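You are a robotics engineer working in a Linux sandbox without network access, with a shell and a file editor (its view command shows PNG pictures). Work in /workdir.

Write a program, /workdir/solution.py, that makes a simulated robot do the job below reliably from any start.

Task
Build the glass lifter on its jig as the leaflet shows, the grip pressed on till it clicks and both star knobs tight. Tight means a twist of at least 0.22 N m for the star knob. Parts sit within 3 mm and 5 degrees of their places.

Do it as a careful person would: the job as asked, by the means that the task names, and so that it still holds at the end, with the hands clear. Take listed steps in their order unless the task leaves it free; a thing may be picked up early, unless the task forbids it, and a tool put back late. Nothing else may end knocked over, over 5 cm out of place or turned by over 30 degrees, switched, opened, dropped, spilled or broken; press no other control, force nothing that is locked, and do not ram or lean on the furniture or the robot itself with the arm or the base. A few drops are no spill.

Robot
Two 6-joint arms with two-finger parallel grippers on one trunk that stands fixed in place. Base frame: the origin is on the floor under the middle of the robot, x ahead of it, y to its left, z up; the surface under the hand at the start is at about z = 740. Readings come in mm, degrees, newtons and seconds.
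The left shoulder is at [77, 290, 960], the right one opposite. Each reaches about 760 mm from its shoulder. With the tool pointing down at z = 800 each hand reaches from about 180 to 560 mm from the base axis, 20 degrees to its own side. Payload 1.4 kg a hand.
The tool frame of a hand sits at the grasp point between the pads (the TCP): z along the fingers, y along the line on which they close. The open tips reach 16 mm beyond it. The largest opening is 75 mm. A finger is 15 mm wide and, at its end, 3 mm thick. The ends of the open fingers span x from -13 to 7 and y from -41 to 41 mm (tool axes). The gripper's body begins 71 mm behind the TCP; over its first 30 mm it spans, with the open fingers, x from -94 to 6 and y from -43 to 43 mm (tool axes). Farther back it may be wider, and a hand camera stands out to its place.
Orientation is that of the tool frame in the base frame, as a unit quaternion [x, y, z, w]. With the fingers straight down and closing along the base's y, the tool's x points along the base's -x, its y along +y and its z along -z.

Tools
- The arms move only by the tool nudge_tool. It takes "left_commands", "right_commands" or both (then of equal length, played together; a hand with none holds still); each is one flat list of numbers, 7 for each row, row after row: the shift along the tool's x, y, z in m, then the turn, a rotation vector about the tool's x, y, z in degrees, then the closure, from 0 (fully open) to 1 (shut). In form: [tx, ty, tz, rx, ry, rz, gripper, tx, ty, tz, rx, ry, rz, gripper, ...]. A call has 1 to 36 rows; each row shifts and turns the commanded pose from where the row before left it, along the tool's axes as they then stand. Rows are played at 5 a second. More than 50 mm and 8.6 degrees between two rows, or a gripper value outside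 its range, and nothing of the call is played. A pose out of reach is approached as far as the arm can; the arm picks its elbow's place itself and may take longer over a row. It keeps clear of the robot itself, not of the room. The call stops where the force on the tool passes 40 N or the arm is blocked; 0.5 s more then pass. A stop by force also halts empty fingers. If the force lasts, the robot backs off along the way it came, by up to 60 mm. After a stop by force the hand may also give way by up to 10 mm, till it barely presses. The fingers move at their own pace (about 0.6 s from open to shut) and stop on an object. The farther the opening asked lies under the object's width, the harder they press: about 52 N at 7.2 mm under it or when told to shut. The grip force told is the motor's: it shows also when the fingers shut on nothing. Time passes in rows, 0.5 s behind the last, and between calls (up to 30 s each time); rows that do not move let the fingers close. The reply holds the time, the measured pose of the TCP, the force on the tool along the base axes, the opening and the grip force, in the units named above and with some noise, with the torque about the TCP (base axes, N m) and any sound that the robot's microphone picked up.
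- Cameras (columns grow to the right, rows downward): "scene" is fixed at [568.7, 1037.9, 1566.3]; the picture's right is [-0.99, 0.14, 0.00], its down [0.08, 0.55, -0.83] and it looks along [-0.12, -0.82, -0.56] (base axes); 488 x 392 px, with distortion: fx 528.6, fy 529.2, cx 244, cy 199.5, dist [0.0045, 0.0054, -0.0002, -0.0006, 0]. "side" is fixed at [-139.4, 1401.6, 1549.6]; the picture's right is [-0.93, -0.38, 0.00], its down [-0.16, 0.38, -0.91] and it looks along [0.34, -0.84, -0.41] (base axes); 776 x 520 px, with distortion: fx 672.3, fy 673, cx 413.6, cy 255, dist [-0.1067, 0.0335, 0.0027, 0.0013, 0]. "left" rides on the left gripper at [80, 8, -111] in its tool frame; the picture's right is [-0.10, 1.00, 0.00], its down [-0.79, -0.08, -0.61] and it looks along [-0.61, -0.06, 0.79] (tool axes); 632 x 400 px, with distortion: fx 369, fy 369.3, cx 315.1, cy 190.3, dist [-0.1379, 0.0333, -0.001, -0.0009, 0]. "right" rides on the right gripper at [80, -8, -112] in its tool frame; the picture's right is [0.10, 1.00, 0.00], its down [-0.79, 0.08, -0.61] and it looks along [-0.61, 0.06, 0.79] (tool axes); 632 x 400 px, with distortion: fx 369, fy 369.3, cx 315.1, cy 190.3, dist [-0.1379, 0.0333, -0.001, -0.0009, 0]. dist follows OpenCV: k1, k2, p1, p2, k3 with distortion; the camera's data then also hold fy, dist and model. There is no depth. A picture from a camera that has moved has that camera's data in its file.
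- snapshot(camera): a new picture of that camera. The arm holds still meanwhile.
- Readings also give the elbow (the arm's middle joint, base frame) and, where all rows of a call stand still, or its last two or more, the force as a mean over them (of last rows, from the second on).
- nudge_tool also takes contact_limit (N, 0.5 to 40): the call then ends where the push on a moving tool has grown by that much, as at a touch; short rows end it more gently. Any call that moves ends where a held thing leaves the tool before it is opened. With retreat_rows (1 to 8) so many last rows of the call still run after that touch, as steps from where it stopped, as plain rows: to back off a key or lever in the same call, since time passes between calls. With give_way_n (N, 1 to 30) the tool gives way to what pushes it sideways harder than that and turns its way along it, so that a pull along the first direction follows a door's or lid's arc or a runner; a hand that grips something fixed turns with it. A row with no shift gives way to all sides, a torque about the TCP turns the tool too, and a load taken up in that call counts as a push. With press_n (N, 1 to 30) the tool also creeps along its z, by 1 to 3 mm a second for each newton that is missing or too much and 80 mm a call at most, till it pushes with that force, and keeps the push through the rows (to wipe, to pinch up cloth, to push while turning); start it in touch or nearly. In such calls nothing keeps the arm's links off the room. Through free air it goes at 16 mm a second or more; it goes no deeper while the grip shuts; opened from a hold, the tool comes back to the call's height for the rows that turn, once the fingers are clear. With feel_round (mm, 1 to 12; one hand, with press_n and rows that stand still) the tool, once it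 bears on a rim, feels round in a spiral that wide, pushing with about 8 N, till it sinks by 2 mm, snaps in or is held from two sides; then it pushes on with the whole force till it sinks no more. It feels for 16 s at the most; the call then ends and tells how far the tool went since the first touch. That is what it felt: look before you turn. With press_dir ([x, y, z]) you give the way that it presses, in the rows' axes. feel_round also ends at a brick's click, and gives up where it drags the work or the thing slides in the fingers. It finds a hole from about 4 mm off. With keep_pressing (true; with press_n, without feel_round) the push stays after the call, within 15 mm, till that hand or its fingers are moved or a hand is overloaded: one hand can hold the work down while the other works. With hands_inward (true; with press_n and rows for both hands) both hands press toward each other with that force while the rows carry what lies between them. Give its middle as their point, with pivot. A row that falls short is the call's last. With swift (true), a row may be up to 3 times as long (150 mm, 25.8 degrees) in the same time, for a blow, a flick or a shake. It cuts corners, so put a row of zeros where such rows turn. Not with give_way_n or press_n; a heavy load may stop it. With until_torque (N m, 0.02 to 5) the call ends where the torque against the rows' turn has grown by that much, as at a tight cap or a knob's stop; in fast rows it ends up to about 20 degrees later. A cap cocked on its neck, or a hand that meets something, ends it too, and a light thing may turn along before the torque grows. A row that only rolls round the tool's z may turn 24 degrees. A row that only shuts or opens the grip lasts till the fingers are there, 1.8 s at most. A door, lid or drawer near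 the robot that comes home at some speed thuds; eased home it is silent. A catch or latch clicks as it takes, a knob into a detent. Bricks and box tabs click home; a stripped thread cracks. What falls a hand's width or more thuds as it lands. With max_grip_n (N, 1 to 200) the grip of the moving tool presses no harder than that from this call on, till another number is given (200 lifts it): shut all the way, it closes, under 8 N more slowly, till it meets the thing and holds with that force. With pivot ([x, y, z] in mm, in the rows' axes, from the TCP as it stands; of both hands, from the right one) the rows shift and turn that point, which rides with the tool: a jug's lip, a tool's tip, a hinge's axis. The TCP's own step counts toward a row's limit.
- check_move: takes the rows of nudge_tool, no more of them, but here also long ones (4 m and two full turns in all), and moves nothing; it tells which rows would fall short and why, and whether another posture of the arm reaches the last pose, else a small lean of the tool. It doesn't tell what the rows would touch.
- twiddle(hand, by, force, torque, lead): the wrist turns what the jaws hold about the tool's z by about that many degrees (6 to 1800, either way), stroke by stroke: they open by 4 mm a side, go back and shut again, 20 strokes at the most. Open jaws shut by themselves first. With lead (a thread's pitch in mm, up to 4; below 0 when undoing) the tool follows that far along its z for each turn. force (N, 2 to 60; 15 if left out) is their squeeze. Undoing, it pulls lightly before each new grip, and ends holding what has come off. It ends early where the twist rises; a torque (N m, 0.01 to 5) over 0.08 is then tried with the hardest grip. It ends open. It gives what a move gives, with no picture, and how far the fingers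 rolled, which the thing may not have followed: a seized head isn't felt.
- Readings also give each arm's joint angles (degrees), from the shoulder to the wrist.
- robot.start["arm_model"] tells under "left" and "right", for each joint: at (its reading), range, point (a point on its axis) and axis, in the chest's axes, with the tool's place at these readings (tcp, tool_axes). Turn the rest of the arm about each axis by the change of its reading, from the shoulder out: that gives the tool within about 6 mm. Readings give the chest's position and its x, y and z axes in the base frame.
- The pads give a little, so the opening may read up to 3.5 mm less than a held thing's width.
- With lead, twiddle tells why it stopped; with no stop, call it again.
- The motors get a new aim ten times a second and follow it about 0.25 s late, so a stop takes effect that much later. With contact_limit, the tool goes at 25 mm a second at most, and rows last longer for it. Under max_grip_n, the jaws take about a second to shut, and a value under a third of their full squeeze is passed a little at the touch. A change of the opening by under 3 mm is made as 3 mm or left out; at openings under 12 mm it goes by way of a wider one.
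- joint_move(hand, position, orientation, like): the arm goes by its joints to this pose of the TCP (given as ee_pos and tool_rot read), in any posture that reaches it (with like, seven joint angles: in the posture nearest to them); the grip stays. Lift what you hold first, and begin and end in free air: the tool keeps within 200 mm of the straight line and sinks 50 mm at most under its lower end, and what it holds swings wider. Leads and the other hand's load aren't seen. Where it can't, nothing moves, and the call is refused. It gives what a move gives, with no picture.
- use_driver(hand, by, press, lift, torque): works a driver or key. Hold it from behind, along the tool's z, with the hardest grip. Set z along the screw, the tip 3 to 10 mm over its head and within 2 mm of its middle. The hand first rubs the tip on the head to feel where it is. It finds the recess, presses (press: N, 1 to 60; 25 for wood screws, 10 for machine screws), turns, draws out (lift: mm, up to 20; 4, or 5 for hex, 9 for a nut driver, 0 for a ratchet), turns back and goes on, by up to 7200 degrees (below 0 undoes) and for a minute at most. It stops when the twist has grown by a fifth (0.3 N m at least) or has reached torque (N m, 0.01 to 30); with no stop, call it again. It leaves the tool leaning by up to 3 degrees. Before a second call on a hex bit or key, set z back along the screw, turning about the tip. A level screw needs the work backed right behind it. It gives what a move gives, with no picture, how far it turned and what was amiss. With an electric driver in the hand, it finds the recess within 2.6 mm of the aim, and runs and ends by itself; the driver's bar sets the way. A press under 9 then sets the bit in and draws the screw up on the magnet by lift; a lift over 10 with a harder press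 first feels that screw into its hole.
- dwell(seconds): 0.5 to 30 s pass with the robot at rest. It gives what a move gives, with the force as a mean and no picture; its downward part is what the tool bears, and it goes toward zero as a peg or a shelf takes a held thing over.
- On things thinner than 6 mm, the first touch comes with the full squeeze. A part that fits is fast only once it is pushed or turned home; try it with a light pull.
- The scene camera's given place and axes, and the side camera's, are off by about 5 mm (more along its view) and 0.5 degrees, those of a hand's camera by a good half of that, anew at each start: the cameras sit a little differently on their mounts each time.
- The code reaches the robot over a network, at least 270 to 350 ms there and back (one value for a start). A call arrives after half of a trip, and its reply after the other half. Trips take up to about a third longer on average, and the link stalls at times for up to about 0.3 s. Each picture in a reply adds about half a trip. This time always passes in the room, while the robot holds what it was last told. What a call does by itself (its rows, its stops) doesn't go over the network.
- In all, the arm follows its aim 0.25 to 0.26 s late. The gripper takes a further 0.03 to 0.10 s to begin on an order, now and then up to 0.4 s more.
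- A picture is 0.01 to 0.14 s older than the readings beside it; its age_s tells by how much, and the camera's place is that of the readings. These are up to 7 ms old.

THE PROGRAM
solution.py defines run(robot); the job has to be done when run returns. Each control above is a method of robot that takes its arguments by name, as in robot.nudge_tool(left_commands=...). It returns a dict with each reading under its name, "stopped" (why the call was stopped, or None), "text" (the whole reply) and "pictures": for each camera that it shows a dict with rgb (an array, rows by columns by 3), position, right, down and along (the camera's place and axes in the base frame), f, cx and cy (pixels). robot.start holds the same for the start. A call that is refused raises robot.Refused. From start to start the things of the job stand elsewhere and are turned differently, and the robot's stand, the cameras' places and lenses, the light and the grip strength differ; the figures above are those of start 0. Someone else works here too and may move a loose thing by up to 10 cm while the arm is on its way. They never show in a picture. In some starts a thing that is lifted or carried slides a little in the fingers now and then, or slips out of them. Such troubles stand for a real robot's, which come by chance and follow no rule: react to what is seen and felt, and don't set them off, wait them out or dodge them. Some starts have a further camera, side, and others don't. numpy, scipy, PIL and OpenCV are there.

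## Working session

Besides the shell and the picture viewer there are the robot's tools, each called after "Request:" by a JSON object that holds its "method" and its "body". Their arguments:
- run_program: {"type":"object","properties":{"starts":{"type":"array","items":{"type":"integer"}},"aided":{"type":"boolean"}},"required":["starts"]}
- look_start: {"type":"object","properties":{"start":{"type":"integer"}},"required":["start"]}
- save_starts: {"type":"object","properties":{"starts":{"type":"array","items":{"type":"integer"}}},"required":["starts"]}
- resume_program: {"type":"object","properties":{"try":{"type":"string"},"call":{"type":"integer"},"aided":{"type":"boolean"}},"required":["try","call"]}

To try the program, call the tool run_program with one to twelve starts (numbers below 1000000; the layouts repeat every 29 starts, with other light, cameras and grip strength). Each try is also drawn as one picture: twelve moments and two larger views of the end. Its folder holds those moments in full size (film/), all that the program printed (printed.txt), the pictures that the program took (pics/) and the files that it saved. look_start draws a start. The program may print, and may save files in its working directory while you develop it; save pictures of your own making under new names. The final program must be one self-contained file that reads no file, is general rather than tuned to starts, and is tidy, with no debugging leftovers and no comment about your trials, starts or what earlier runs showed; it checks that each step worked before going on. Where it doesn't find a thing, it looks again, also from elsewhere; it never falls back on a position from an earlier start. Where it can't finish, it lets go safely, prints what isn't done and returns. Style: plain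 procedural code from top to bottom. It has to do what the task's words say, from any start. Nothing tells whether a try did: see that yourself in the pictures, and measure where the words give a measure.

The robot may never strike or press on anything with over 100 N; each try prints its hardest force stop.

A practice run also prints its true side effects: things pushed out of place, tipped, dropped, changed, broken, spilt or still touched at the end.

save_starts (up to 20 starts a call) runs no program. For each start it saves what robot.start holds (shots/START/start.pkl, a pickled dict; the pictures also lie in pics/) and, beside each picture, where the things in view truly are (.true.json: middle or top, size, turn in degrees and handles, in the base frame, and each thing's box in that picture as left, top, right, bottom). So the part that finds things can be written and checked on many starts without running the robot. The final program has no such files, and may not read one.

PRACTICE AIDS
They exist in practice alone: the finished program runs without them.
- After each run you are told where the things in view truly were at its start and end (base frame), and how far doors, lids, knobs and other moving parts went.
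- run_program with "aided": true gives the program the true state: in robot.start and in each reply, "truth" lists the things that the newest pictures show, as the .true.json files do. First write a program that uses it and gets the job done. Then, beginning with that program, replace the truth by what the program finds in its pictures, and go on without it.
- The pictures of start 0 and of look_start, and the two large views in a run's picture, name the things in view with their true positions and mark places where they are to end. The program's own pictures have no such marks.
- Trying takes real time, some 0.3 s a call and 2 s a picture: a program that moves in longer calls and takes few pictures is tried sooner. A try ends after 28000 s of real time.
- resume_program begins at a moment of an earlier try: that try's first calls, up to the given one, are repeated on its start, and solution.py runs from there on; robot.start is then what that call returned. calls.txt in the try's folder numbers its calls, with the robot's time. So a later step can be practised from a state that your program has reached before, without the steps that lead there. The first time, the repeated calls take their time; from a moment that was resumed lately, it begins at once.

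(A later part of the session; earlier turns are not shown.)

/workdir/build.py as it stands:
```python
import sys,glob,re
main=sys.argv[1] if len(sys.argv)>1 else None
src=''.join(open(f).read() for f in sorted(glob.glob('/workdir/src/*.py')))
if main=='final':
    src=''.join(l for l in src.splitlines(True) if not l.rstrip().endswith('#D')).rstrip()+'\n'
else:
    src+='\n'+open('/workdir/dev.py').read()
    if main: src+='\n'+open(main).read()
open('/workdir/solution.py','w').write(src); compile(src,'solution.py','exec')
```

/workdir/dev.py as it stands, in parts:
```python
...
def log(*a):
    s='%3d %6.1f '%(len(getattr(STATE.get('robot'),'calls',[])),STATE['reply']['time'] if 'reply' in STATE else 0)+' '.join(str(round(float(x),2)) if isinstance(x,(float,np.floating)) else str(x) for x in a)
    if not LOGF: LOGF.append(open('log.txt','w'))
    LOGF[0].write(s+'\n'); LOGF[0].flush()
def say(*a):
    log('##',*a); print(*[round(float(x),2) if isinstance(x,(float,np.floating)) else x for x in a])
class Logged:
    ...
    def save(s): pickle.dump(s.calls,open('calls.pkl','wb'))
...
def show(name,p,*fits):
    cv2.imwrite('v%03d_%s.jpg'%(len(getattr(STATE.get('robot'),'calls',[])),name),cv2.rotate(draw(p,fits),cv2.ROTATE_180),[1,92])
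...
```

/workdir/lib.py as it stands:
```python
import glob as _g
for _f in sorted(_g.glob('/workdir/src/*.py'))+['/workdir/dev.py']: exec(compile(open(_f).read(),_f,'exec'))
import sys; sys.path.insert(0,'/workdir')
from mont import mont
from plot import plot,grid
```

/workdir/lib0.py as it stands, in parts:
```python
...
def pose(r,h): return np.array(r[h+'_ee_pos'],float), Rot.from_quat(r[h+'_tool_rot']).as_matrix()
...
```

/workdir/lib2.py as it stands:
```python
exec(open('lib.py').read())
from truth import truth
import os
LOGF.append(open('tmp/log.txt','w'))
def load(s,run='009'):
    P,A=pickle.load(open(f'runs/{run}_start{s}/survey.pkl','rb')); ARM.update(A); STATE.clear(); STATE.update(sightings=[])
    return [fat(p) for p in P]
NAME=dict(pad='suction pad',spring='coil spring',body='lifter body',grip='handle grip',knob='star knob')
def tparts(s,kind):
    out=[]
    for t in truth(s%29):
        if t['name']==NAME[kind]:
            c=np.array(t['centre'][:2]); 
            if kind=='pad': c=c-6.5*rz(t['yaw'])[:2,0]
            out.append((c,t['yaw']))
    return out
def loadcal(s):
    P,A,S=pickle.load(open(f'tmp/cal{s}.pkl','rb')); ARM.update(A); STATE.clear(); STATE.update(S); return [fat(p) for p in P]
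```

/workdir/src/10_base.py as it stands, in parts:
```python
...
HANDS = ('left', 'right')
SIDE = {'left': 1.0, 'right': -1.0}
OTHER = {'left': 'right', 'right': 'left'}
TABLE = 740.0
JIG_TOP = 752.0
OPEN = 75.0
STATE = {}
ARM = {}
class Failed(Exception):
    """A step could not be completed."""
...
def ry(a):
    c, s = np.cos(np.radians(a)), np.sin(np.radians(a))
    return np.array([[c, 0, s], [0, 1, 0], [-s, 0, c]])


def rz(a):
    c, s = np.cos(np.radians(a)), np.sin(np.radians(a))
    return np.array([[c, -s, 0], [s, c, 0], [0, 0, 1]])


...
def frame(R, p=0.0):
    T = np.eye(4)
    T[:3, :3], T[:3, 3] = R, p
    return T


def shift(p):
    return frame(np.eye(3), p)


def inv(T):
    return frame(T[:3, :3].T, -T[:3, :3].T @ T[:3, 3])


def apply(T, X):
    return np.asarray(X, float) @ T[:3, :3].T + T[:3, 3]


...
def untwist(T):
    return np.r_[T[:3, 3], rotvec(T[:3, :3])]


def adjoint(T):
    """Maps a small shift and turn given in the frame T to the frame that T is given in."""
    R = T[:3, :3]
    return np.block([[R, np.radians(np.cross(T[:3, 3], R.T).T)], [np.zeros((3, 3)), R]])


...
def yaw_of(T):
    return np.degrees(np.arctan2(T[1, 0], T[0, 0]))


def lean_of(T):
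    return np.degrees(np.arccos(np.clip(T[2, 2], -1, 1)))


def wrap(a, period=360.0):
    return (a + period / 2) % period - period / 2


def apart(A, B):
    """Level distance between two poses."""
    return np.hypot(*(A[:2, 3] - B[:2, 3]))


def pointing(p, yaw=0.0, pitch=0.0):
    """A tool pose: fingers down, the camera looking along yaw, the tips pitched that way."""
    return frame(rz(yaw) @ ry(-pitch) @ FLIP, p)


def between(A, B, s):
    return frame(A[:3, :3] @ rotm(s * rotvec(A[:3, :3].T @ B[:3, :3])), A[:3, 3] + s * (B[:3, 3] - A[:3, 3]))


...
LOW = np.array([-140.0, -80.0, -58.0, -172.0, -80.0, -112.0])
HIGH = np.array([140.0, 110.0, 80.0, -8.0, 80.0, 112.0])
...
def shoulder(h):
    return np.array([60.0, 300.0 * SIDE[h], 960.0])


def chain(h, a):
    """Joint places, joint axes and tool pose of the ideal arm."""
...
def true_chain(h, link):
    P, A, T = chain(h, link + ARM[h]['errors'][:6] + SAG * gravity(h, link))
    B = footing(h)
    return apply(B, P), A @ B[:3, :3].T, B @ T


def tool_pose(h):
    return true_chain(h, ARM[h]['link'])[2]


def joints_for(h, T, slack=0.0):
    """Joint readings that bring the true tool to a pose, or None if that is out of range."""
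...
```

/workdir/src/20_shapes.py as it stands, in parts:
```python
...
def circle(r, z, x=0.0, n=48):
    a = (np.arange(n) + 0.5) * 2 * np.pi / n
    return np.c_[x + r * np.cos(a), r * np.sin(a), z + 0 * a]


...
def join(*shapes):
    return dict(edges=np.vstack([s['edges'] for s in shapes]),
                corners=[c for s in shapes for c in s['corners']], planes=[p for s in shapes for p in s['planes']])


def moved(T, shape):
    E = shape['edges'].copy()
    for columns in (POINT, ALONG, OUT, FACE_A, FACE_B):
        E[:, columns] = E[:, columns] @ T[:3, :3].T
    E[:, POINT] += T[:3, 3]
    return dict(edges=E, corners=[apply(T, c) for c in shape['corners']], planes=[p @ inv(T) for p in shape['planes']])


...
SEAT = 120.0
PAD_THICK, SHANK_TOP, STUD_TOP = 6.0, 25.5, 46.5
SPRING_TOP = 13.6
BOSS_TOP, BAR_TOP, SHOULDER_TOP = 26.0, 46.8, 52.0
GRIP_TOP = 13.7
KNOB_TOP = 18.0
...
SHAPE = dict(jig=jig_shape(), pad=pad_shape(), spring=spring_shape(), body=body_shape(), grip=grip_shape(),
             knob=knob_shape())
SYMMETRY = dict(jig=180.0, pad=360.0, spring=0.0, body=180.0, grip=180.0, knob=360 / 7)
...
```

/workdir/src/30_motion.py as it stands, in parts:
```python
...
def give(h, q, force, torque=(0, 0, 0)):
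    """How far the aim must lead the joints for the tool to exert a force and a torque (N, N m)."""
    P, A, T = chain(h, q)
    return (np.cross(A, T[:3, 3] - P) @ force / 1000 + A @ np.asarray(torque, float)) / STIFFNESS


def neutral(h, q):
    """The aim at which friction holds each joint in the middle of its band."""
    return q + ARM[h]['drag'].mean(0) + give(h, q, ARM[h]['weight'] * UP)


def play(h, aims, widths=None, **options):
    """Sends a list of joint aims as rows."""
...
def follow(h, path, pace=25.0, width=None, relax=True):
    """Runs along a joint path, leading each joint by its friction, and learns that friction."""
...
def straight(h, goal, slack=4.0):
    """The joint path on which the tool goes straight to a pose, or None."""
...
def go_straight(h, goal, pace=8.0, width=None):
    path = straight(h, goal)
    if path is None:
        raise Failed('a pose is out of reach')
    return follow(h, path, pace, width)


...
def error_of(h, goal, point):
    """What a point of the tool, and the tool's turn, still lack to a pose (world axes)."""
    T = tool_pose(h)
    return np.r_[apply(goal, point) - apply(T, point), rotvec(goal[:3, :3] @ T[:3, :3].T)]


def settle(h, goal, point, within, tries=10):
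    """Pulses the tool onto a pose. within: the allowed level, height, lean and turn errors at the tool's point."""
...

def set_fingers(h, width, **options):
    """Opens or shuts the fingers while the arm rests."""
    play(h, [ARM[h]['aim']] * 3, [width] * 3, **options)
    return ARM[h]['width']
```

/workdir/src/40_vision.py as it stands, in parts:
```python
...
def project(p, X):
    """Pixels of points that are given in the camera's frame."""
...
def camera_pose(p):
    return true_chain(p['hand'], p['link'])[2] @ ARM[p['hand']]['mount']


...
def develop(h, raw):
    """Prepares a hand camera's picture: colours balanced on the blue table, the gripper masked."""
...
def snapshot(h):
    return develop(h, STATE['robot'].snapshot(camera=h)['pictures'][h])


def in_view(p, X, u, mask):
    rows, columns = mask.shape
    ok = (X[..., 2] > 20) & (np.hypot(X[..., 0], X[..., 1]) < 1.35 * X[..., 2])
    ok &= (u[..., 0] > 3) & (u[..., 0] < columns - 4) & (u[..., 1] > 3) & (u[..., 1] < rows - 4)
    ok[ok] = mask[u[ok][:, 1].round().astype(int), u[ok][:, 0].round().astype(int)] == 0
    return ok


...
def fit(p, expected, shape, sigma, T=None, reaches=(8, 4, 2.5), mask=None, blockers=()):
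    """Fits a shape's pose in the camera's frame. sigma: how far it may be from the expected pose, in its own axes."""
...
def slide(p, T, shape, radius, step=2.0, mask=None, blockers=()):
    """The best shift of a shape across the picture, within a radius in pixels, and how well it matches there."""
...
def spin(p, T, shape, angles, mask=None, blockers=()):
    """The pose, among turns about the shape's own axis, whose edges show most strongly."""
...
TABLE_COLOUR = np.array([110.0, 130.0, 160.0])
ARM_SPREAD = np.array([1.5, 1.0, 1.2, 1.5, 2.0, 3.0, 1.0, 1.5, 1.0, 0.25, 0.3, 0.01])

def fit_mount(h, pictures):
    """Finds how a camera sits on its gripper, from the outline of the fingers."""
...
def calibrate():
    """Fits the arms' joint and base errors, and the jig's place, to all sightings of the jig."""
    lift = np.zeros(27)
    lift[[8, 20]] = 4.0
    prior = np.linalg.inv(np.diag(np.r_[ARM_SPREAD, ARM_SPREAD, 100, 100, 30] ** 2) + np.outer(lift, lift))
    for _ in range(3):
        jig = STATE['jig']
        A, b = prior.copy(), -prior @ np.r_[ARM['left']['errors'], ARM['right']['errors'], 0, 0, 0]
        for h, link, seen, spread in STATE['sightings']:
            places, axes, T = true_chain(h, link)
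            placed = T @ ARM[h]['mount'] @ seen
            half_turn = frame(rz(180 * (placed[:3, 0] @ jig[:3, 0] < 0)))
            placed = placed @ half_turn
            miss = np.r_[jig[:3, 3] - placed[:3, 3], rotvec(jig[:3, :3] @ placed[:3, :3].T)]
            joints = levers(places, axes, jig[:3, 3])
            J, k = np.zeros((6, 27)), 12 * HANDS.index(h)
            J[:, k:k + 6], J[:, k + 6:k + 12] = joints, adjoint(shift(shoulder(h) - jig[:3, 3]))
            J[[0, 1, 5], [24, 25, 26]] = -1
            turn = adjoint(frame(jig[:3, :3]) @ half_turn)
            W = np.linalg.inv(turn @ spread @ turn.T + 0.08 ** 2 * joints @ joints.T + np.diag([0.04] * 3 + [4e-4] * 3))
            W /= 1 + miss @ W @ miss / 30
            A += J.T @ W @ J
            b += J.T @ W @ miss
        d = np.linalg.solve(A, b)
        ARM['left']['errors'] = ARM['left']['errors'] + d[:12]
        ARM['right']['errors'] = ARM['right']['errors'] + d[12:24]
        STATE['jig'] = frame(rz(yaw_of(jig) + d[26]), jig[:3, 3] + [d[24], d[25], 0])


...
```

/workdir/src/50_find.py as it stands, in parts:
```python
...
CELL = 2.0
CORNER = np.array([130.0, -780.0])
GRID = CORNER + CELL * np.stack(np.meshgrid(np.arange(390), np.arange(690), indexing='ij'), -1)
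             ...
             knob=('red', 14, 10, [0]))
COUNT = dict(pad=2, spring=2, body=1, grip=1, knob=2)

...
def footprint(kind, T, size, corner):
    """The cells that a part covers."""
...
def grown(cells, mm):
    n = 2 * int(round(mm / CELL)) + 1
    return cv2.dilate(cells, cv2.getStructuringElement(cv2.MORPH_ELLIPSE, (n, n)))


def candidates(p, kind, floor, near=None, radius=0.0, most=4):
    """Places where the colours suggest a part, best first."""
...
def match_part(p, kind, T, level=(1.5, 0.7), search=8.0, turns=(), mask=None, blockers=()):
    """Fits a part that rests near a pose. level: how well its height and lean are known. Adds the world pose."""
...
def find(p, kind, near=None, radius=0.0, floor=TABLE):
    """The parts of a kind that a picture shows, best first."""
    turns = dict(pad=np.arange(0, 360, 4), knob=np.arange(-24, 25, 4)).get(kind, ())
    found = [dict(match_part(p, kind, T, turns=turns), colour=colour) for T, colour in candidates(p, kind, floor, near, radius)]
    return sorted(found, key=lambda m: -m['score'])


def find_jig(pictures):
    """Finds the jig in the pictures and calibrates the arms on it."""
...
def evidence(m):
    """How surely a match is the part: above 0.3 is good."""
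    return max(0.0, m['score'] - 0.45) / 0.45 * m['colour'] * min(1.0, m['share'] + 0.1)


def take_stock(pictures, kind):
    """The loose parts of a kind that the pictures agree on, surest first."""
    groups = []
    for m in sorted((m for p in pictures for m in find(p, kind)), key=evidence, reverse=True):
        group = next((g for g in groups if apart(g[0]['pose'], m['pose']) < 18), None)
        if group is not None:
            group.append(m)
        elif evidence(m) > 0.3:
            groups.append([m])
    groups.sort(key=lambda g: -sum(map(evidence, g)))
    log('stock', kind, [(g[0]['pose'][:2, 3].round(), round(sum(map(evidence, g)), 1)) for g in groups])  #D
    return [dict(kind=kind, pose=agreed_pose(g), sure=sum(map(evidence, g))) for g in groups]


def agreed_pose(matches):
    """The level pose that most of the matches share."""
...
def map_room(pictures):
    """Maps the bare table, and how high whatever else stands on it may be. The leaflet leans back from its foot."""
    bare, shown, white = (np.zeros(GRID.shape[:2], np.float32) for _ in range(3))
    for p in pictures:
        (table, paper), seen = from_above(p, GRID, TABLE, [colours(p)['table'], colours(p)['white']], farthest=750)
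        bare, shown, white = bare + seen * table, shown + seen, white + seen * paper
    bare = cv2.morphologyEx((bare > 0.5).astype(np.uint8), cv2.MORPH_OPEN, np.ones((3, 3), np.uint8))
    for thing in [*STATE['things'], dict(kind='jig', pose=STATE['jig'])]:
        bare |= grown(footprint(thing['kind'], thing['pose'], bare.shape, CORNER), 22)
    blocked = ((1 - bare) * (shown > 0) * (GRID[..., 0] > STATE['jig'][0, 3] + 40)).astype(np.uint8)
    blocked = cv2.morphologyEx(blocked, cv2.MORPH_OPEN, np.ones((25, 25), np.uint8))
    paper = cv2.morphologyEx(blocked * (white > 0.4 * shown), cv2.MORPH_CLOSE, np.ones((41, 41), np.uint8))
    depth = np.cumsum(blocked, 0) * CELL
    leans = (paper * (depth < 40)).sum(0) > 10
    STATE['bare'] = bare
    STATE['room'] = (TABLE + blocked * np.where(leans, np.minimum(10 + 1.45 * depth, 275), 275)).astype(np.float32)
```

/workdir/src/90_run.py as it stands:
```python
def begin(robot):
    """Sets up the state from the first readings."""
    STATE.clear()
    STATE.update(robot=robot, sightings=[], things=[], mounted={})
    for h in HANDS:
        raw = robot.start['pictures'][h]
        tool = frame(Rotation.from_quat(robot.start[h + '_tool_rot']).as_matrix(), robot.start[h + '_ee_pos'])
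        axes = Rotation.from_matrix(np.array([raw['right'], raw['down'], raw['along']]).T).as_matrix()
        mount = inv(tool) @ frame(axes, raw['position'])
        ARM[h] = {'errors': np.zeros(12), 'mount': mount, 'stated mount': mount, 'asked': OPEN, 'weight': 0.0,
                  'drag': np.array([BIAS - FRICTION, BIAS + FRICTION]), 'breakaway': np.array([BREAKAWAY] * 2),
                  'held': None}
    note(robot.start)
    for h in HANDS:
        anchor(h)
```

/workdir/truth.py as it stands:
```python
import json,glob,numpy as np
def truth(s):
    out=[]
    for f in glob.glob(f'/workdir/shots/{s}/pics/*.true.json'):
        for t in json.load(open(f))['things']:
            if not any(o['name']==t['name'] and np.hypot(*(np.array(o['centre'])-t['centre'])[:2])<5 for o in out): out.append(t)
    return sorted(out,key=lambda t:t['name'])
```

```bash
cd /workdir && cat > src/60_plan.py <<'E'
# ------------------------------------------------------------------ planning

ROUND = range(0, 360, 15)
# pinch: height of the pinched faces' middle; tips: lowest height of the finger tips; turns of the hand on the
# part; offsets along it; squeeze in N; slant: the pitch of the hand that costs one point
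GRASP = dict(pad=dict(pinch=17, tips=9, width=12.0, turns=(0, 90, 180, 270), offsets=(0,), squeeze=200, slant=22),
             spring=dict(pinch=7.5, tips=2.5, width=24.9, turns=ROUND, offsets=(0,), squeeze=20, slant=22),
             body=dict(pinch=39.6, tips=26, width=21.7, turns=(0, 180), offsets=(0, -20, 20), squeeze=200, slant=15),
             grip=dict(pinch=7.5, tips=2.5, width=29.0, turns=(0, 180), offsets=(0, -18, 18, -36), squeeze=30, slant=15),
             knob=dict(pinch=12.6, tips=4, width=41.0, turns=ROUND, offsets=(0,), squeeze=200, slant=15))
PITCHES = (0, 8, 16, 23, 29, 35, -10, -20, -30)
GAP = 16.0
SHELF = 145.0


def hand_points(h, width):
    """Points on the outside of the gripper, its camera and the wrist, in the tool frame."""
    z = np.array([16, 11, 6, 0, -7, -14, -24, -36, -51, -68])
    back, thick = np.interp(-z, [-16, 14, 51, 68], [-9, -28, -53, -80]), np.interp(-z, [-16, 14, 51], [2, 6.5, 23])
    fingers = [(x, f * (width / 2 + y), level) for level, b, t in zip(z, back, thick)
               for x in (7.5, b / 2 + 3.75, b) for y in (0, t) for f in (1, -1)]
    wide = max(43, width / 2 + 23)
    body = itertools.product(np.linspace(-94, 7, 5), np.linspace(-wide, wide, 5), (-69, -101))
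    camera = itertools.product((35, 64, 96), 8 * SIDE[h] + np.array([-18, 0, 18]), (-94, -130))
    wrist = [circle(45, level, -44, 8) for level in (-140, -190, -240)]
    return np.vstack([fingers, list(body), list(camera), *wrist])


def load_points(kind):
    return np.vstack([corners[::max(1, len(corners) // 40)] for corners in SHAPE[kind]['corners']])


def clearance(X, ignore=(), most=25.0):
    """The least distance of points from the room, the jig and the parts."""
    cells = np.clip(((X[:, :2] - CORNER) / CELL).round().astype(int), 0, np.array(GRID.shape[:2]) - 1)
    room = STATE['room'][cells[:, 0], cells[:, 1]]
    least = min(most, (X[:, 2] - room).min(), np.maximum(X[:, 0] - SHELF, X[:, 2] - 1000).min())
    for thing in [*STATE['things'], dict(kind='jig', pose=STATE['jig'])]:
        if any(thing is other for other in ignore):
            continue
        shape, Y = SHAPE[thing['kind']], apply(inv(thing['pose']), X)
        for corners, planes in zip(shape['corners'], shape['planes']):
            near = Y[((Y > corners.min(0) - least) & (Y < corners.max(0) + least)).all(1)]
            if len(near):
                least = min(least, (near @ planes[:, :3].T + planes[:, 3]).max(1).min())
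        if least < 0:
            break
    return least


def grasp_pose(kind, turn, pitch, offset):
    """The tool's pose on a part."""
    g = GRASP[kind]
    depth = (g['pinch'] - g['tips'] - 8 * abs(np.sin(np.radians(pitch)))) / np.cos(np.radians(pitch))
    return frame(rz(turn)) @ pointing([offset, 0, g['pinch']], 0, pitch) @ shift([1, 0, depth - 16])


def strain(h, poses):
    """The cost of the worst of some tool poses: high near the joints' limits, infinite out of reach."""
    worst = 0.0
    for T in poses:
        q = joints_for(h, T)
        if q is None:
            return np.inf
        margin = np.minimum(q - LOW, HIGH - q) / [20, 20, 25, 8, 30, 20]
        worst = max(worst, 1.5 * (np.clip(1 - margin, 0, 1) ** 2).sum() + (q[5] / 170) ** 2 + (q[0] / 70) ** 2)
    return worst


def pose_cost(h, T, hover, width, ignore):
    """The cost of working at a tool pose that is reached from a hover pose."""
    cost = strain(h, (T, hover))
    if cost < np.inf:
        points = hand_points(h, width)
        free = clearance(np.vstack([apply(between(T, hover, s), points) for s in (0, 0.2, 0.5, 1)]), ignore)
        aside = clearance(apply(shift([0, 0, 7]) @ T, points), ignore)
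        cost += np.inf if free < 1 else max(0, 9 - aside) / 3
    return cost


def backed_off(T, mm):
    return T @ shift([0, 0, -mm])


def raised(T, mm):
    return shift([0, 0, mm]) @ T


def hold_costs(h, thing, pose, taking):
    """The cost of each way to hold a part at a pose, by turn, pitch and offset."""
    kind = thing['kind']
    g = GRASP[kind]
    costs = np.zeros((len(g['turns']), len(PITCHES), len(g['offsets'])))
    for index in np.ndindex(costs.shape):
        T = pose @ grasp_pose(kind, g['turns'][index[0]], PITCHES[index[1]], g['offsets'][index[2]])
        costs[index] = pose_cost(h, T, backed_off(T, 55) if taking else raised(T, 55), g['width'] + GAP, [thing])
    return costs


def best_move(thing, goal, exact, taking=None):
    """The cheapest way to move a part to a goal in one go: cost, hand and grasp. exact: the goal is on the jig."""
    kind, best = thing['kind'], (np.inf, None, None)
    g = GRASP[kind]
    for h in HANDS:
        take = hold_costs(h, thing, thing['pose'], True) if taking is None else taking[h]
        if take.min() == np.inf:
            continue
        put = hold_costs(h, thing, goal, False)
        awkward = (np.array(PITCHES)[:, None] / (g['slant'] if exact else 30)) ** 2 + (np.array(g['offsets']) / 25) ** 2
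        costs = take + awkward + (put if kind == 'pad' else put.min(0))
        turn, pitch, offset = np.unravel_index(costs.argmin(), costs.shape)
        if costs.min() < best[0]:
            best = costs.min(), h, grasp_pose(kind, g['turns'][turn], PITCHES[pitch], g['offsets'][offset])
    return best


def free_spots(thing, goal):
    """Places on the bare table where a part can be set down on its way to a goal, the handiest first."""
    free = STATE['bare'] * (STATE['room'] <= TABLE)
    for other in [*STATE['things'], dict(kind='jig', pose=STATE['jig'])]:
        if other is not thing:
            free = free * (1 - footprint(other['kind'], other['pose'], free.shape, CORNER))
    size = np.linalg.norm(load_points(thing['kind'])[:, :2], axis=1).max()
    width = cv2.distanceTransform(np.pad(free.astype(np.uint8), 1), cv2.DIST_L2, 5)[1:-1, 1:-1] * CELL
    reach = [[np.linalg.norm(GRID - shoulder(h)[:2], axis=2) if np.linalg.norm(T[:2, 3] - shoulder(h)[:2]) < 680 else 9e3
              + 0 * width for h in HANDS] for T in (thing['pose'], goal)]
    cost = sum((np.abs(np.array(pair) - 390).min(0) / 90) ** 2 for pair in reach)
    cost = cost + np.linalg.norm(GRID - goal[:2, 3], axis=2) / 400 + np.clip(size + 50 - width, 0, None) / 20
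    cost[(width < size + 14) | (GRID[..., 0] < 250)] = np.inf
    spots = []
    while len(spots) < 4 and cost.min() < np.inf:
        spots.append(GRID[np.unravel_index(cost.argmin(), cost.shape)])
        cost[np.linalg.norm(GRID - spots[-1], axis=2) < 70] = np.inf
    return spots


def plan_move(thing, goal):
    """Plans a part's way to the jig: cost, hand, grasp, and a pose on the table if it has to be regripped there."""
    taking = {h: hold_costs(h, thing, thing['pose'], True) for h in HANDS}
    best = (*best_move(thing, goal, True, taking), None)
    if best[0] > 4.5 and min(costs.min() for costs in taking.values()) < np.inf:
        turns = dict(pad=(0, 90, 180, 270), grip=(0, 45, 90, 135), body=(0,)).get(thing['kind'], (0,))
        for spot, turn in itertools.product(free_spots(thing, goal), turns):
            stop = frame(goal[:3, :3] @ rz(turn), [*spot, TABLE])
            cost, h, grasp = best_move(thing, stop, False, taking)
            if cost + 2 < best[0]:
                start, thing['pose'] = thing['pose'], stop
                cost += 2 + best_move(thing, goal, True)[0]
                thing['pose'] = start
                best = min(best, (cost, h, grasp, stop), key=lambda plan: plan[0])
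    return best


def route(h, goal, width):
    """A joint path to a tool pose that keeps the hand and its load clear, and as low as that allows."""
    arm = ARM[h]
    start, end = arm['q'], joints_for(h, goal, 4)
    if end is None:
        raise Failed('a pose is out of reach')
    points, ignore = np.vstack([hand_points(h, width), hand_points(h, arm['width'])]), []
    if arm['held']:
        points, ignore = np.vstack([points, apply(arm['in hand'], load_points(arm['held']['kind']))]), [arm['held']]
    tried = []
    for lift, tuck in itertools.product((0, 4, 8, 14, 22, 32), (0, 1)):
        up = np.array([0, -lift * (1 + tuck), lift * tuck * 1.2, lift * (1 - 0.2 * tuck), 0, 0])
        stops = [start, *(np.clip(q + up, np.minimum(LOW, q), np.maximum(HIGH, q)) for q in (start, end)), end]
        legs = [np.linspace(a, b, 2 + int(np.abs(b - a).max() / 3))[1:] for a, b in zip(stops, stops[1:])]
        path = np.vstack(legs)
        free = [clearance(apply(true_chain(h, q)[2], points), ignore) for q in (start, *path)]
        tried.append((min(free) - min(16, free[0], free[-1]), path))
        if tried[-1][0] > -1.5:
            break
    spare, path = max(tried, key=lambda option: option[0])
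    log(h, 'route', len(tried), spare)  #D
    if spare < -12:
        raise Failed('there is no clear way for the %s hand' % h)
    return path


E
python - <<'E'
s=open('/workdir/src/50_find.py').read()
s=s.replace("""    STATE['room'] = (TABLE + blocked * np.where(leans, np.minimum(10 + 1.45 * depth, 275), 275)).astype(np.float32)
""","""    heights = blocked * np.where(leans, np.minimum(10 + 1.45 * depth, 275), 275)
    STATE['room'] = TABLE + grown(heights.astype(np.float32), 10)
""")
open('/workdir/src/50_find.py','w').write(s)
E
cat > t16.py <<'E'
exec(open('lib2.py').read())
def seat(kind,e):
    z=dict(pad=0,spring=6,body=10,grip=48,knob=42)[kind]
    return STATE['jig']@frame(rz(90-90*e),[0 if kind in('body','grip') else e*SEAT,0,z])
for s in map(int,sys.argv[1:]):
    P=loadcal(s); map_room(P); o=[]; t0=time.time()
    for kind in COUNT:
        loose=sorted([t for t in STATE['things'] if t['kind']==kind],key=lambda t:-t['pose'][1,3])
        for t,e in zip(loose,(1,-1)):
            c,h,g,stop=plan_move(t,seat(kind,e))
            o.append('%s %.1f %s%s'%(kind[:2],c,'' if h is None else '%s p%d o%d'%(h[0],round(180-lean_of(g)),g[0,3] if kind in('body','grip') else 0),'' if stop is None else ' via(%d,%d)'%tuple(stop[:2,3])))
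            t['pose']=seat(kind,e)
    print(s,*o,'%.0fs'%(time.time()-t0),sep=' | ')
E
python t16.py 0 1 2 3 6 7 9 12 14 16 17 18
```

```text
0 | pa 0.8 l p8 o0 | pa 0.3 r p8 o0 | sp inf  | sp 2.1 r p23 o0 | bo 2.8 r p16 o-22 | gr inf  | kn 2.6 l p23 o0 | kn 0.3 r p0 o0 | 2s
1 | pa 0.2 l p0 o0 | pa 0.4 r p0 o0 | sp 0.6 l p10 o0 | sp 0.2 r p0 o0 | bo 1.2 r p0 o-1 | gr 0.7 r p0 o1 | kn 0.5 l p0 o0 | kn 0.2 r p0 o0 | 3s
2 | pa 1.5 r p0 o0 | pa 0.2 r p0 o0 | sp 0.6 r p8 o0 | sp 0.1 r p0 o0 | bo 0.7 r p0 o-1 | gr 1.3 r p8 o-2 | kn 1.2 l p10 o0 | kn 0.0 r p0 o0 | 3s
3 | pa 0.6 l p0 o0 | pa 0.7 r p8 o0 | sp 2.9 l p35 o0 | sp 0.4 r p0 o0 | bo 3.5 l p16 o22 | gr inf  | kn 1.3 l p16 o0 | kn 1.0 r p0 o0 | 3s
6 | pa 3.5 l p16 o0 via(398,240) | pa 0.6 r p0 o0 | sp 1.0 l p0 o0 | sp 0.6 r p16 o0 | bo 0.6 r p0 o-1 | gr 1.4 r p0 o-1 | kn 1.4 l p16 o0 | kn 0.1 r p0 o0 | 5s
7 | pa 2.1 l p23 o0 | pa 1.8 r p16 o0 | sp inf  | sp 0.6 r p16 o0 | bo 7.9 r p35 o-23 | gr inf  | kn 3.1 l p23 o0 | kn 1.3 r p16 o0 | 2s
9 | pa 1.3 l p0 o0 | pa 0.3 r p0 o0 | sp 0.4 l p0 o0 | sp 0.1 r p0 o0 | bo 0.8 r p0 o-1 | gr 0.6 r p0 o-1 | kn 0.3 l p0 o0 | kn 0.2 r p0 o0 | 4s
12 | pa 0.5 l p8 o0 | pa 0.3 r p0 o0 | sp 0.4 l p8 o0 | sp 0.1 r p0 o0 | bo 1.1 r p0 o-1 | gr 1.0 r p8 o-2 | kn 1.2 l p0 o0 | kn 2.4 r p23 o0 | 3s
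14 | pa 1.7 l p23 o0 | pa 0.0 r p0 o0 | sp 1.6 l p23 o0 | sp 0.6 r p16 o0 | bo 1.0 r p8 o-1 | gr inf  | kn 4.5 l p29 o0 | kn 0.4 r p0 o0 | 6s
16 | pa 0.8 l p8 o0 | pa 0.5 r p0 o0 | sp 0.6 l p0 o0 | sp 0.2 r p0 o0 | bo 1.0 r p8 o-1 | gr inf  | kn 2.7 l p23 o0 | kn 3.9 r p35 o0 via(448,-344) | 5s
17 | pa 0.3 l p8 o0 | pa 1.3 r p10 o0 | sp 1.2 l p23 o0 | sp 0.4 r p0 o0 | bo 3.2 l p16 o22 | gr inf  | kn 4.2 l p35 o0 via(452,292) | kn 1.3 r p16 o0 | 5s
18 | pa 2.1 l p23 o0 | pa 0.2 r p0 o0 | sp 1.4 l p23 o0 | sp 1.2 r p23 o0 | bo 0.9 r p8 o-1 | gr inf  | kn 2.6 l p23 o0 | kn 1.3 r p16 o0 | 2s
```

```bash
cd /workdir && cat > t17.py <<'E'
exec(open('lib2.py').read())
print([pickle.load(open(f'shots/{s}/start.pkl','rb'))['chest position'] for s in (0,3,16,18)])
for s in (0,1,2,3,6,7,9,12,14,16,17,18):
    P=loadcal(s); A=[];B=[]
    for t in STATE['things']:
        c=min(tparts(s,t['kind']),key=lambda c:np.linalg.norm(c[0]-t['pose'][:2,3]))[0]; A.append(c); B.append(t['pose'][:2,3])
    A=np.array(A);B=np.array(B); M=cv2.estimateAffinePartial2D(A,B,method=cv2.LMEDS)[0]
    print(s,'shift at(450,-80)',(M@[450,-80,1]-[450,-80]).round(1),'rot %.2f scale %.4f'%(np.degrees(np.arctan2(M[1,0],M[0,0])),np.hypot(*M[0,:2])),'res %.1f'%np.abs(A@M[:,:2].T+M[:,2]-B).max(),ARM['left']['errors'][:6].round(1),ARM['right']['errors'][:6].round(1))
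E
python t17.py
```

```text
[[-0.0, 0.1, 960.1], [-0.1, 0.1, 960.1], [0.1, 0.2, 960.1], [0.1, 0.0, 960.1]]
0 shift at(450,-80) [-0.7 -6.7] rot -0.72 scale 0.9982 res 1.5 [-0.2 -1.1 -0.2 -2.  -1.5  5.3] [-1.1 -0.6 -0.5  0.1  0.8 -0.7]
1 shift at(450,-80) [2.2 2.6] rot 0.74 scale 0.9990 res 1.7 [ 0.8 -1.   0.2 -0.9 -0.7 -0.1] [ 0.8 -0.7 -1.1 -1.4 -0.5  0.4]
2 shift at(450,-80) [-1.4 -7.1] rot -0.53 scale 0.9992 res 0.9 [-0.2 -1.  -0.4 -1.2 -1.8  3.7] [-0.  -0.9 -0.6  0.  -1.2  2.6]
3 shift at(450,-80) [3.4 2.1] rot 0.47 scale 1.0001 res 0.9 [ 0.7 -0.7 -0.6 -0.8 -1.3 -0.3] [ 0.7 -1.  -0.6 -1.8 -0.4 -1. ]
6 shift at(450,-80) [5.4 5.5] rot 0.64 scale 0.9993 res 0.8 [ 0.3 -1.1 -0.2 -1.3  1.   2.7] [ 0.8 -1.1 -1.  -2.3 -0.1 -2.5]
7 shift at(450,-80) [5.1 9.9] rot 1.34 scale 0.9979 res 0.8 [ 1.7 -1.  -0.4 -0.  -1.9 -0.7] [ 1.  -0.8 -1.2 -2.4  1.1 -1.9]
9 shift at(450,-80) [-0.3  4.1] rot 1.01 scale 1.0034 res 1.7 [ 0.1 -0.3 -0.5  0.6  1.5 -0.9] [ 1.7 -0.5 -0.9 -1.  -1.8  2.1]
12 shift at(450,-80) [-2.6 -6.8] rot -0.61 scale 0.9993 res 1.0 [-0.7 -0.7 -0.6 -1.2 -1.6 -1.7] [-0.2 -0.8 -0.3  0.3 -1.2  2.9]
14 shift at(450,-80) [-2.5  8.4] rot 0.77 scale 0.9994 res 1.0 [ 0.2 -0.8  0.   0.5  1.1 -3.3] [ 0.4 -0.5 -0.5 -0.8  1.2 -3.9]
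16 shift at(450,-80) [-21.6   2.1] rot 0.56 scale 0.9974 res 0.7 [ 0.2 -0.8  1.1  3.8  0.1  1.8] [ 0.2 -0.7  0.6  2.7  1.6  2.8]
17 shift at(450,-80) [5.3 6.2] rot 1.09 scale 0.9976 res 1.1 [ 1.  -0.6 -0.5 -0.1 -0.6 -0.7] [ 1.7 -1.1 -0.8 -2.4 -1.9 -1.8]
18 shift at(450,-80) [-1.4 11.3] rot 1.78 scale 0.9982 res 0.9 [ 2.1 -0.9  0.4  1.3 -1.6  0.3] [ 1.8 -0.6 -1.  -1.6 -0.  -1.4]
```

```bash
cd /workdir && cat > src/70_look.py <<'E'
# ------------------------------------------------------------------ looking around

PARK = {h: pointing([240, 490 * SIDE[h], 950], 40 * SIDE[h]) for h in HANDS}
# place of the tool, its yaw and its pitch
SURVEY = dict(left=[((360, 270, 960), 85, 0), ((370, 430, 955), -90, 0), ((400, 260, 980), 5, 10),
                    ((370, 150, 955), -90, 0), ((400, 90, 950), -25, 12), ((380, 200, 950), -50, 0)],
              right=[((340, -380, 960), -85, 0), ((360, -510, 955), 72, 0), ((400, -360, 980), -10, 10),
                     ((370, -230, 955), 90, 0), ((400, -170, 950), 25, 12), ((380, -280, 950), 50, 0)])


def travel(h, goal, width=None):
    """Takes a hand to a pose by a clear way; the other hand makes room first."""
    arm = ARM[h]
    if goal is not PARK[h]:
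        park(OTHER[h])
    arm['parked'] = goal is PARK[h]
    width = arm['asked'] if width is None else width
    return follow(h, route(h, goal, width), 16 if arm['held'] else 28, width)


def park(h):
    if not ARM[h]['parked']:
        travel(h, PARK[h])


def first_look():
    """Looks over the table with both hands, high above everything on it."""
    pictures = [develop(h, STATE['robot'].start['pictures'][h]) for h in HANDS]
    for h in HANDS:
        follow(h, [joints_for(h, PARK[h], 8)], 28)
    for h in HANDS:
        for view in SURVEY[h]:
            follow(h, [joints_for(h, pointing(*view), 8)], 28, OPEN if view is SURVEY[h][-1] else 0.0)
            pictures.append(snapshot(h))
        follow(h, [joints_for(h, PARK[h], 8)], 28, 0.0)
        fit_mount(h, [p for p in pictures if p['hand'] == h])
        ARM[h].update(parked=True, lens=pictures[-2])
    return pictures


def shown_from(p, camera, places):
    X = apply(inv(camera), places)
    return in_view(p, X, project(p, X), p['mask']) * np.clip((640 - np.linalg.norm(X, axis=1)) / 240, 0, 1)


def look_around(places, wanted, views):
    """Yields pictures, each from where a hand's camera shows most of the wanted places not shown before."""
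    places, options = np.c_[places, np.full(len(places), TABLE)], []
    for h, bearing, reach, turn, pitch in itertools.product(HANDS, range(-60, 61, 15), (260, 340, 420),
                                                            range(-105, 106, 35), (0, 15)):
        T = pointing(shoulder(h) + rz(bearing) @ [reach, 0, -35], bearing + turn, pitch)
        if strain(h, [T]) < 3 and abs(T[1, 3]) < 560 and clearance(apply(T, hand_points(h, 0))) > 20:
            options.append((h, T, shown_from(ARM[h]['lens'], T @ ARM[h]['mount'], places)))
    for _ in range(views):
        h, T, shown = options.pop(int(np.argmax([option[2] @ wanted for option in options])))
        wanted = wanted * (1 - 0.85 * shown)
        travel(h, T, 0.0)
        yield snapshot(h)


def is_known(m, but=None):
    return any(t is not but and t['kind'] == m['kind'] and apart(t['pose'], m['pose']) < 18 for t in STATE['things'])


def on_jig(T):
    x, y, _ = np.abs(apply(inv(STATE['jig']), T[:3, 3]))
    return x < 195 and y < 60


def spot(p, thing, near, radius):
    """The best match of a loose part in a picture, on the table or on the jig, or None."""
    found = [m for floor in (TABLE, JIG_TOP) for m in find(p, thing['kind'], near, radius, floor)
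             if on_jig(m['pose']) == (floor == JIG_TOP) and evidence(m) > 0.3 and not is_known(m, thing)]
    return max(found, key=evidence, default=None)


def search(thing, likely):
    """Finds a part that is not where it was, looking first around some likely places."""
    places = GRID[5::10, 5::10].reshape(-1, 2)
    off = np.linalg.norm(places[:, None] - np.array(likely)[None, :, :2], axis=2).min(1)
    inside = (STATE['room'][5::10, 5::10].ravel() <= TABLE) & (places[:, 0] < 800) & (np.abs(places[:, 1] + 100) < 620)
    for p in look_around(places, inside * (0.004 + np.exp(-(off / 110) ** 4)), 12):
        m = spot(p, thing, None, 0.0)
        show('search', p, m)  #D
        if m is not None:
            thing['pose'] = m['pose']
            return
    raise Failed('a %s cannot be found' % thing['kind'])


def survey():
    """Finds the jig and the parts, calibrates the arms and maps the room."""
    pictures = first_look()
    if not find_jig(pictures):
        raise Failed('the jig cannot be found')
    missing = []
    for kind, count in COUNT.items():
        found = take_stock(pictures, kind)[:count]
        STATE['things'] += found
        missing += [dict(kind=kind)] * (count - len(found))
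    map_room(pictures)
    unseen = GRID[(STATE['bare'] == 0) & (GRID[..., 0] > STATE['jig'][0, 3] - 180)][::200]
    for thing in map(dict, missing):
        search(thing, unseen)
        STATE['things'].append(thing)


E
cat > src/80_handle.py <<'E'
# ------------------------------------------------------------------ taking and setting down

TOP = dict(pad=STUD_TOP, spring=SPRING_TOP, body=SHOULDER_TOP, grip=GRIP_TOP, knob=KNOB_TOP)
# heights above a part's place on the jig: clear of what stands there, and just before the close fit begins
APPROACH = dict(pad=(30, 11), spring=(56, 27), body=(56, 24), grip=(32, 12), knob=(28, 5))


def nearest_turn(kind, T, like):
    """Of a part's equivalent poses, the one that is turned most like another pose."""
    turn = yaw_of(inv(T) @ like)
    return T @ frame(rz(turn - wrap(turn, SYMMETRY[kind]) if SYMMETRY[kind] else turn))


def neighbours(p, thing):
    """The other parts and their poses in a picture, for what they hide."""
    camera = inv(camera_pose(p))
    return [(camera @ other['pose'], SHAPE[other['kind']]) for other in STATE['things']
            if other is not thing and apart(other['pose'], thing['pose']) < 280]


def recheck(p, thing):
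    """Fits a loose part where it should lie, or else nearby. Gives the match or None."""
    kind = thing['kind']
    level = (2.0, 0.8) if lean_of(thing['pose']) < 2.5 else (3.0, 3.0)
    m = match_part(p, kind, thing['pose'], level, 9, TURNS.get(kind, ()), None, neighbours(p, thing))
    if m['score'] < 0.62 or m['count'] < 25:
        log('recheck failed', kind, m['score'], m['count'])  #D
        show('recheck', p, m)  #D
        m = spot(p, thing, thing['pose'][:3, 3], 130)
    return m


def take(h, thing, grasp):
    """Picks a part up. False if it lay elsewhere or did not come along; its pose is then up to date."""
    arm, kind = ARM[h], thing['kind']
    g = GRASP[kind]
    goal, planned = thing['pose'] @ grasp, thing['pose']
    low = max(24, TOP[kind] - g['tips'] + 8)
    for back in (low + 40, low):
        if back > low:
            travel(h, backed_off(goal, back), g['width'] + GAP)
        else:
            go_straight(h, backed_off(goal, back), 10)
        p = snapshot(h)
        m = recheck(p, thing)
        show('take_' + kind, p, m)  #D
        if m is None:
            go_straight(h, backed_off(goal, low + 40), 10)
            search(thing, [planned[:3, 3]])
            return False
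        thing['pose'] = nearest_turn(kind, m['pose'], planned)
        log(h, 'take', kind, untwist(inv(planned) @ thing['pose']), m['score'], m['count'])  #D
        grip_on = thing['pose'] @ frame(rz(yaw_of(inv(thing['pose']) @ planned))) if len(g['turns']) > 4 else thing['pose']
        goal = grip_on @ grasp
        if apart(goal, planned @ grasp) > 12 or abs(yaw_of(inv(planned) @ grip_on)) > 8 or straight(h, goal) is None:
            return False
    go_straight(h, goal, 5)
    settle(h, goal, [0, 0, 10], (1.0, 1.0, 2.0, 2.0), 5)
    before = tool_pose(h)
    width = set_fingers(h, 0.0, 7, max_grip_n=g['squeeze'])
    log(h, 'closed', width, 'error', untwist(inv(goal) @ before), 'after', untwist(inv(goal) @ tool_pose(h)))  #D
    if abs(width - g['width'] + 1) > 4.5:
        let_go(h, g['width'] + GAP, backed_off(goal, low + 40))
        return False
    in_hand = inv(before) @ thing['pose']
    in_hand[1, 3] -= apply(in_hand, [*grasp[:2, 3], g['pinch']])[1]
    arm.update({'held': thing, 'in hand': in_hand, 'weight': WEIGHT_OF[kind], 'trail': [before[:3, 3]]})
    go_straight(h, raised(tool_pose(h), 28), 6)
    return check_hold(h, snapshot(h))


def let_go(h, width, away):
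    """Opens the fingers and leaves straight."""
    ARM[h].update(held=None, weight=0.0)
    play(h, [neutral(h, ARM[h]['q'])] * 5, [width] * 5, max_grip_n=200)
    for share in (1, 0.7, 0.4):
        goal = between(tool_pose(h), away, share)
        if straight(h, goal) is not None:
            return go_straight(h, goal, 7)


def fit_held(h, p):
    """Fits the held part in the hand's own picture. It can slide along the pads and swing between them."""
    arm = ARM[h]
    kind, in_hand = arm['held']['kind'], arm['in hand']
    shape, expected = SHAPE[kind], inv(arm['mount']) @ in_hand
    loose = np.diag(np.square([4, 1, 4, 2, 6, 3]))
    to_part = adjoint(inv(in_hand) @ shift([0, 0, 10]))
    prior = np.linalg.inv(to_part @ loose @ to_part.T)
    if kind == 'spring':
        prior[5, 5] += 1e4
    m = fit(p, expected, shape, prior, None, (9, 5, 3, 2.5))
    for swing in (0, -8, 8, -16, 16):
        if m['score'] > 0.8:
            break
        start = inv(arm['mount']) @ frame(ry(swing), [0, 0, 10]) @ shift([0, 0, -10]) @ in_hand
        start = slide(p, start, shape, 36, 3)[0]
        if kind == 'knob':
            start = spin(p, start, shape, TURNS[kind])
        m = max(m, fit(p, start, shape, prior, None, (9, 5, 3, 2.5)), key=lambda tried: tried['score'])
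    return m


def check_hold(h, p):
    """Measures how the part sits in the hand. If it is gone, finds it again and gives False."""
    arm = ARM[h]
    thing = arm['held']
    arm['trail'].append(tool_pose(h)[:3, 3])
    if arm['width'] > GRASP[thing['kind']]['width'] - 6.5:
        m = fit_held(h, p)
        log(h, 'held', thing['kind'], arm['width'], untwist(arm['mount'] @ m['T'] @ inv(arm['in hand'])), m['score'], m['count'])  #D
        STATE['last held'] = m  #D
        show('held', p, m)  #D
        if m['score'] > 0.5:
            arm['in hand'] = arm['mount'] @ m['T']
        return True
    say('lost', thing['kind'], arm['width'])  #D
    trail = arm['trail']
    let_go(h, arm['width'] + 10, raised(tool_pose(h), 30))
    search(thing, np.linspace(trail[-2], trail[-1], 8))
    return False


def assembly():
    """The jig and what is mounted on it, as one shape in the jig's frame."""
    parts = [moved(t['mounted'], SHAPE[t['kind']]) for t in STATE['things'] if 'mounted' in t]
    return join(SHAPE['jig'], *parts)


def locate_jig(h, p):
    """The jig's pose as this hand sees it from here."""
    arm = ARM[h]
    camera = camera_pose(p)
    blockers = [(inv(arm['mount']) @ arm['in hand'], SHAPE[arm['held']['kind']])] if arm['held'] else []
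    m = fit(p, inv(camera) @ STATE['jig'], assembly(), [3, 3, 1.5, 0.5, 0.5, 0.7], None, (12, 6, 3, 2.5), None, blockers)
    log(h, 'jig', untwist(inv(STATE['jig']) @ camera @ m['T']), m['score'], m['count'])  #D
    show('jig', p, m, STATE.get('last held') if arm['held'] else None)  #D
    return camera @ m['T'] if m['score'] > 0.5 and m['count'] > 40 else STATE['jig']


def best_turn(h, goal, clear):
    """The turn of the held part, among those that fit its place, at which the hand sets it down most easily."""
    arm = ARM[h]
    thing = arm['held']
    g = GRASP[thing['kind']]
    turns = [frame(rz(a)) for a in (g['turns'] if thing['kind'] != 'pad' else (0,))]
    poses = [goal @ turn @ inv(arm['in hand']) for turn in turns]
    costs = [pose_cost(h, T, raised(T, clear), g['width'] + 10, [thing]) for T in poses]
    log(h, 'best turn', min(costs))  #D
    return turns[int(np.argmin(costs))]


def push(h, force, rows=4):
    """Bears on what the tool touches with a force in N, given in the world's axes."""
    arm = ARM[h]
    aim = neutral(h, arm['q']) + give(h, arm['q'], np.asarray(force, float))
    return play(h, [arm['aim'] + s * (aim - arm['aim']) for s in np.minimum(np.arange(1, rows + 3) / rows, 1)])


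def bring(h, place):
    """Brings the held part to just above a place on the jig. Gives the tool's pose for that place, or None."""
    arm = ARM[h]
    thing = arm['held']
    clear, entry = APPROACH[thing['kind']]
    place = place @ best_turn(h, STATE['jig'] @ place, clear)
    goal = STATE['jig'] @ place @ inv(arm['in hand'])
    travel(h, raised(goal, clear))
    for height in (entry + 3, entry, None):
        p = snapshot(h)
        if not check_hold(h, p):
            return None
        goal, last = locate_jig(h, p) @ place @ inv(arm['in hand']), goal
        log(h, 'bring', height, 'goal moved', untwist(inv(last) @ goal))  #D
        if height == entry + 3:
            go_straight(h, raised(goal, clear), 4)
            go_straight(h, raised(goal, height), 5)
        elif height:
            settle(h, raised(goal, height), arm['in hand'][:3, 3], (0.4, 2.5, 1.0, 0.8))
    log(h, 'ready', error_of(h, raised(goal, entry), arm['in hand'][:3, 3]))  #D
    return goal


E
python - <<'E'
s=open('/workdir/src/50_find.py').read()
s=s.replace("""    turns = dict(pad=np.arange(0, 360, 4), knob=np.arange(-24, 25, 4)).get(kind, ())
    found = [dict(match_part(p, kind, T, turns=turns), colour=colour) for T, colour in candidates(p, kind, floor, near, radius)]
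""","""    found = [dict(match_part(p, kind, T, turns=TURNS.get(kind, ())), colour=colour)
             for T, colour in candidates(p, kind, floor, near, radius)]
""").replace("COUNT = dict(","TURNS = dict(pad=np.arange(0, 360, 4), knob=np.arange(-24, 25, 4))\nCOUNT = dict(")
s=s.replace("return [dict(kind=kind, pose=agreed_pose(g), sure=sum(map(evidence, g))) for g in groups]","return [dict(kind=kind, pose=agreed_pose(g)) for g in groups]")
open('/workdir/src/50_find.py','w').write(s)
s=open('/workdir/src/30_motion.py').read()
s=s.replace('''def set_fingers(h, width, **options):
    """Opens or shuts the fingers while the arm rests."""
    play(h, [ARM[h]['aim']] * 3, [width] * 3, **options)''','''def set_fingers(h, width, rows, **options):
    """Opens or shuts the fingers while the arm rests."""
    play(h, [ARM[h]['aim']] * rows, [width] * rows, **options)''')
open('/workdir/src/30_motion.py','w').write(s)
s=open('/workdir/src/60_plan.py').read()
s=s.replace("PITCHES =","WEIGHT_OF = dict(pad=0.6, spring=0.0, body=2.0, grip=0.2, knob=0.2)\nPITCHES =")
open('/workdir/src/60_plan.py','w').write(s)
s=open('/workdir/src/90_run.py').read()
s=s.replace("'errors': np.zeros(12)","'errors': ARM_MEAN").replace("'held': None}","'held': None, 'parked': False}").replace(", mounted={}","")
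open('/workdir/src/90_run.py','w').write(s)
s=open('/workdir/src/40_vision.py').read()
s=s.replace("ARM_SPREAD = ","ARM_MEAN = np.r_[0, -0.8, -0.5, np.zeros(9)]\nARM_SPREAD = ").replace("np.r_[ARM['left']['errors'], ARM['right']['errors'], 0, 0, 0]","np.r_[ARM['left']['errors'] - ARM_MEAN, ARM['right']['errors'] - ARM_MEAN, 0, 0, 0]")
s=s.replace("ARM_SPREAD = np.array([1.5, 1.0, 1.2, 1.5, 2.0, 3.0, 1.0, 1.5, 1.0,","ARM_SPREAD = np.array([1.5, 1.0, 1.2, 2.0, 2.0, 3.0, 2.0, 3.0, 1.0,")
open('/workdir/src/40_vision.py','w').write(s)
E
cat >> dev.py <<'E'
def checkpoint(name):
    S={k:v for k,v in STATE.items() if k not in('robot','reply')}
    A={h:dict(ARM[h],lens={k:(v if k!='image' else None) for k,v in ARM[h]['lens'].items() if k!='colours'}) for h in ARM}
    pickle.dump((S,A),open('cp_%s.pkl'%name,'wb')); log('checkpoint',name)
def restore(robot,path):
    S,A=pickle.load(open(path,'rb')); STATE.clear(); STATE.update(S,robot=robot); ARM.update(A); STATE['reply']=dict(time=0)
def torques(h):
    r=STATE['reply']; P,A,T=chain(h,ARM[h]['q'])
    return np.cross(A,T[:3,3]-P)@np.array(r[h+'_force'])/1000+A@np.array(r[h+'_ft_torque'])
E
cat > m_a.py <<'E'
def put(h,place):
    arm=ARM[h]; thing=arm['held']; kind=thing['kind']; g=GRASP[kind]
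    goal=bring(h,place)
    if goal is None: return False
    pt=arm['in hand'][:3,3]
    go_straight(h,goal,2.5); log('down',error_of(h,goal,pt))
    for f in (4,8):
        push(h,[0,0,-f]); log('push',f,error_of(h,goal,pt),STATE['reply'][h+'_force'],'aim-q',arm['aim']-arm['q'],'tau',torques(h))
    push(h,[0,0,0],2)
    thing['pose']=tool_pose(h)@arm['in hand']
    let_go(h,g['width']+10,raised(goal,TOP[kind]+15 if kind!='spring' else 60))
    p=snapshot(h); J=locate_jig(h,p)
    m=match_part(p,kind,thing['pose'],(3,2),5,(),None,neighbours(p,thing)); show('placed',p,m)
    thing['mounted']=inv(J)@m['pose']; thing['pose']=STATE['jig']@thing['mounted']
    say(kind,'placed',untwist(inv(place)@nearest_turn(kind,thing['mounted'],place)),m['score'])
    return True
def seat(kind,e):
    z=dict(pad=0,spring=6,body=8,grip=48,knob=42)[kind]
    return frame(rz(90-90*e),[0 if kind in('body','grip') else e*SEAT,0,z])
def run(robot):
    robot=Logged(robot); begin(robot)
    try:
        survey(); checkpoint('survey')
        for kind in ('pad','spring','body'):
            loose=sorted([t for t in STATE['things'] if t['kind']==kind],key=lambda t:-t['pose'][1,3])
            for t,e in zip(loose,(1,-1)):
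                for attempt in range(4):
                    c,h,g,stop=plan_move(t,STATE['jig']@seat(kind,e)); log('plan',kind,c,h,stop is not None)
                    if take(h,t,g) and put(h,seat(kind,e)): break
            checkpoint(kind)
    except Exception: say(traceback.format_exc()[-700:])
    robot.save()
E
python build.py m_a.py
```

```text
(no output)
```

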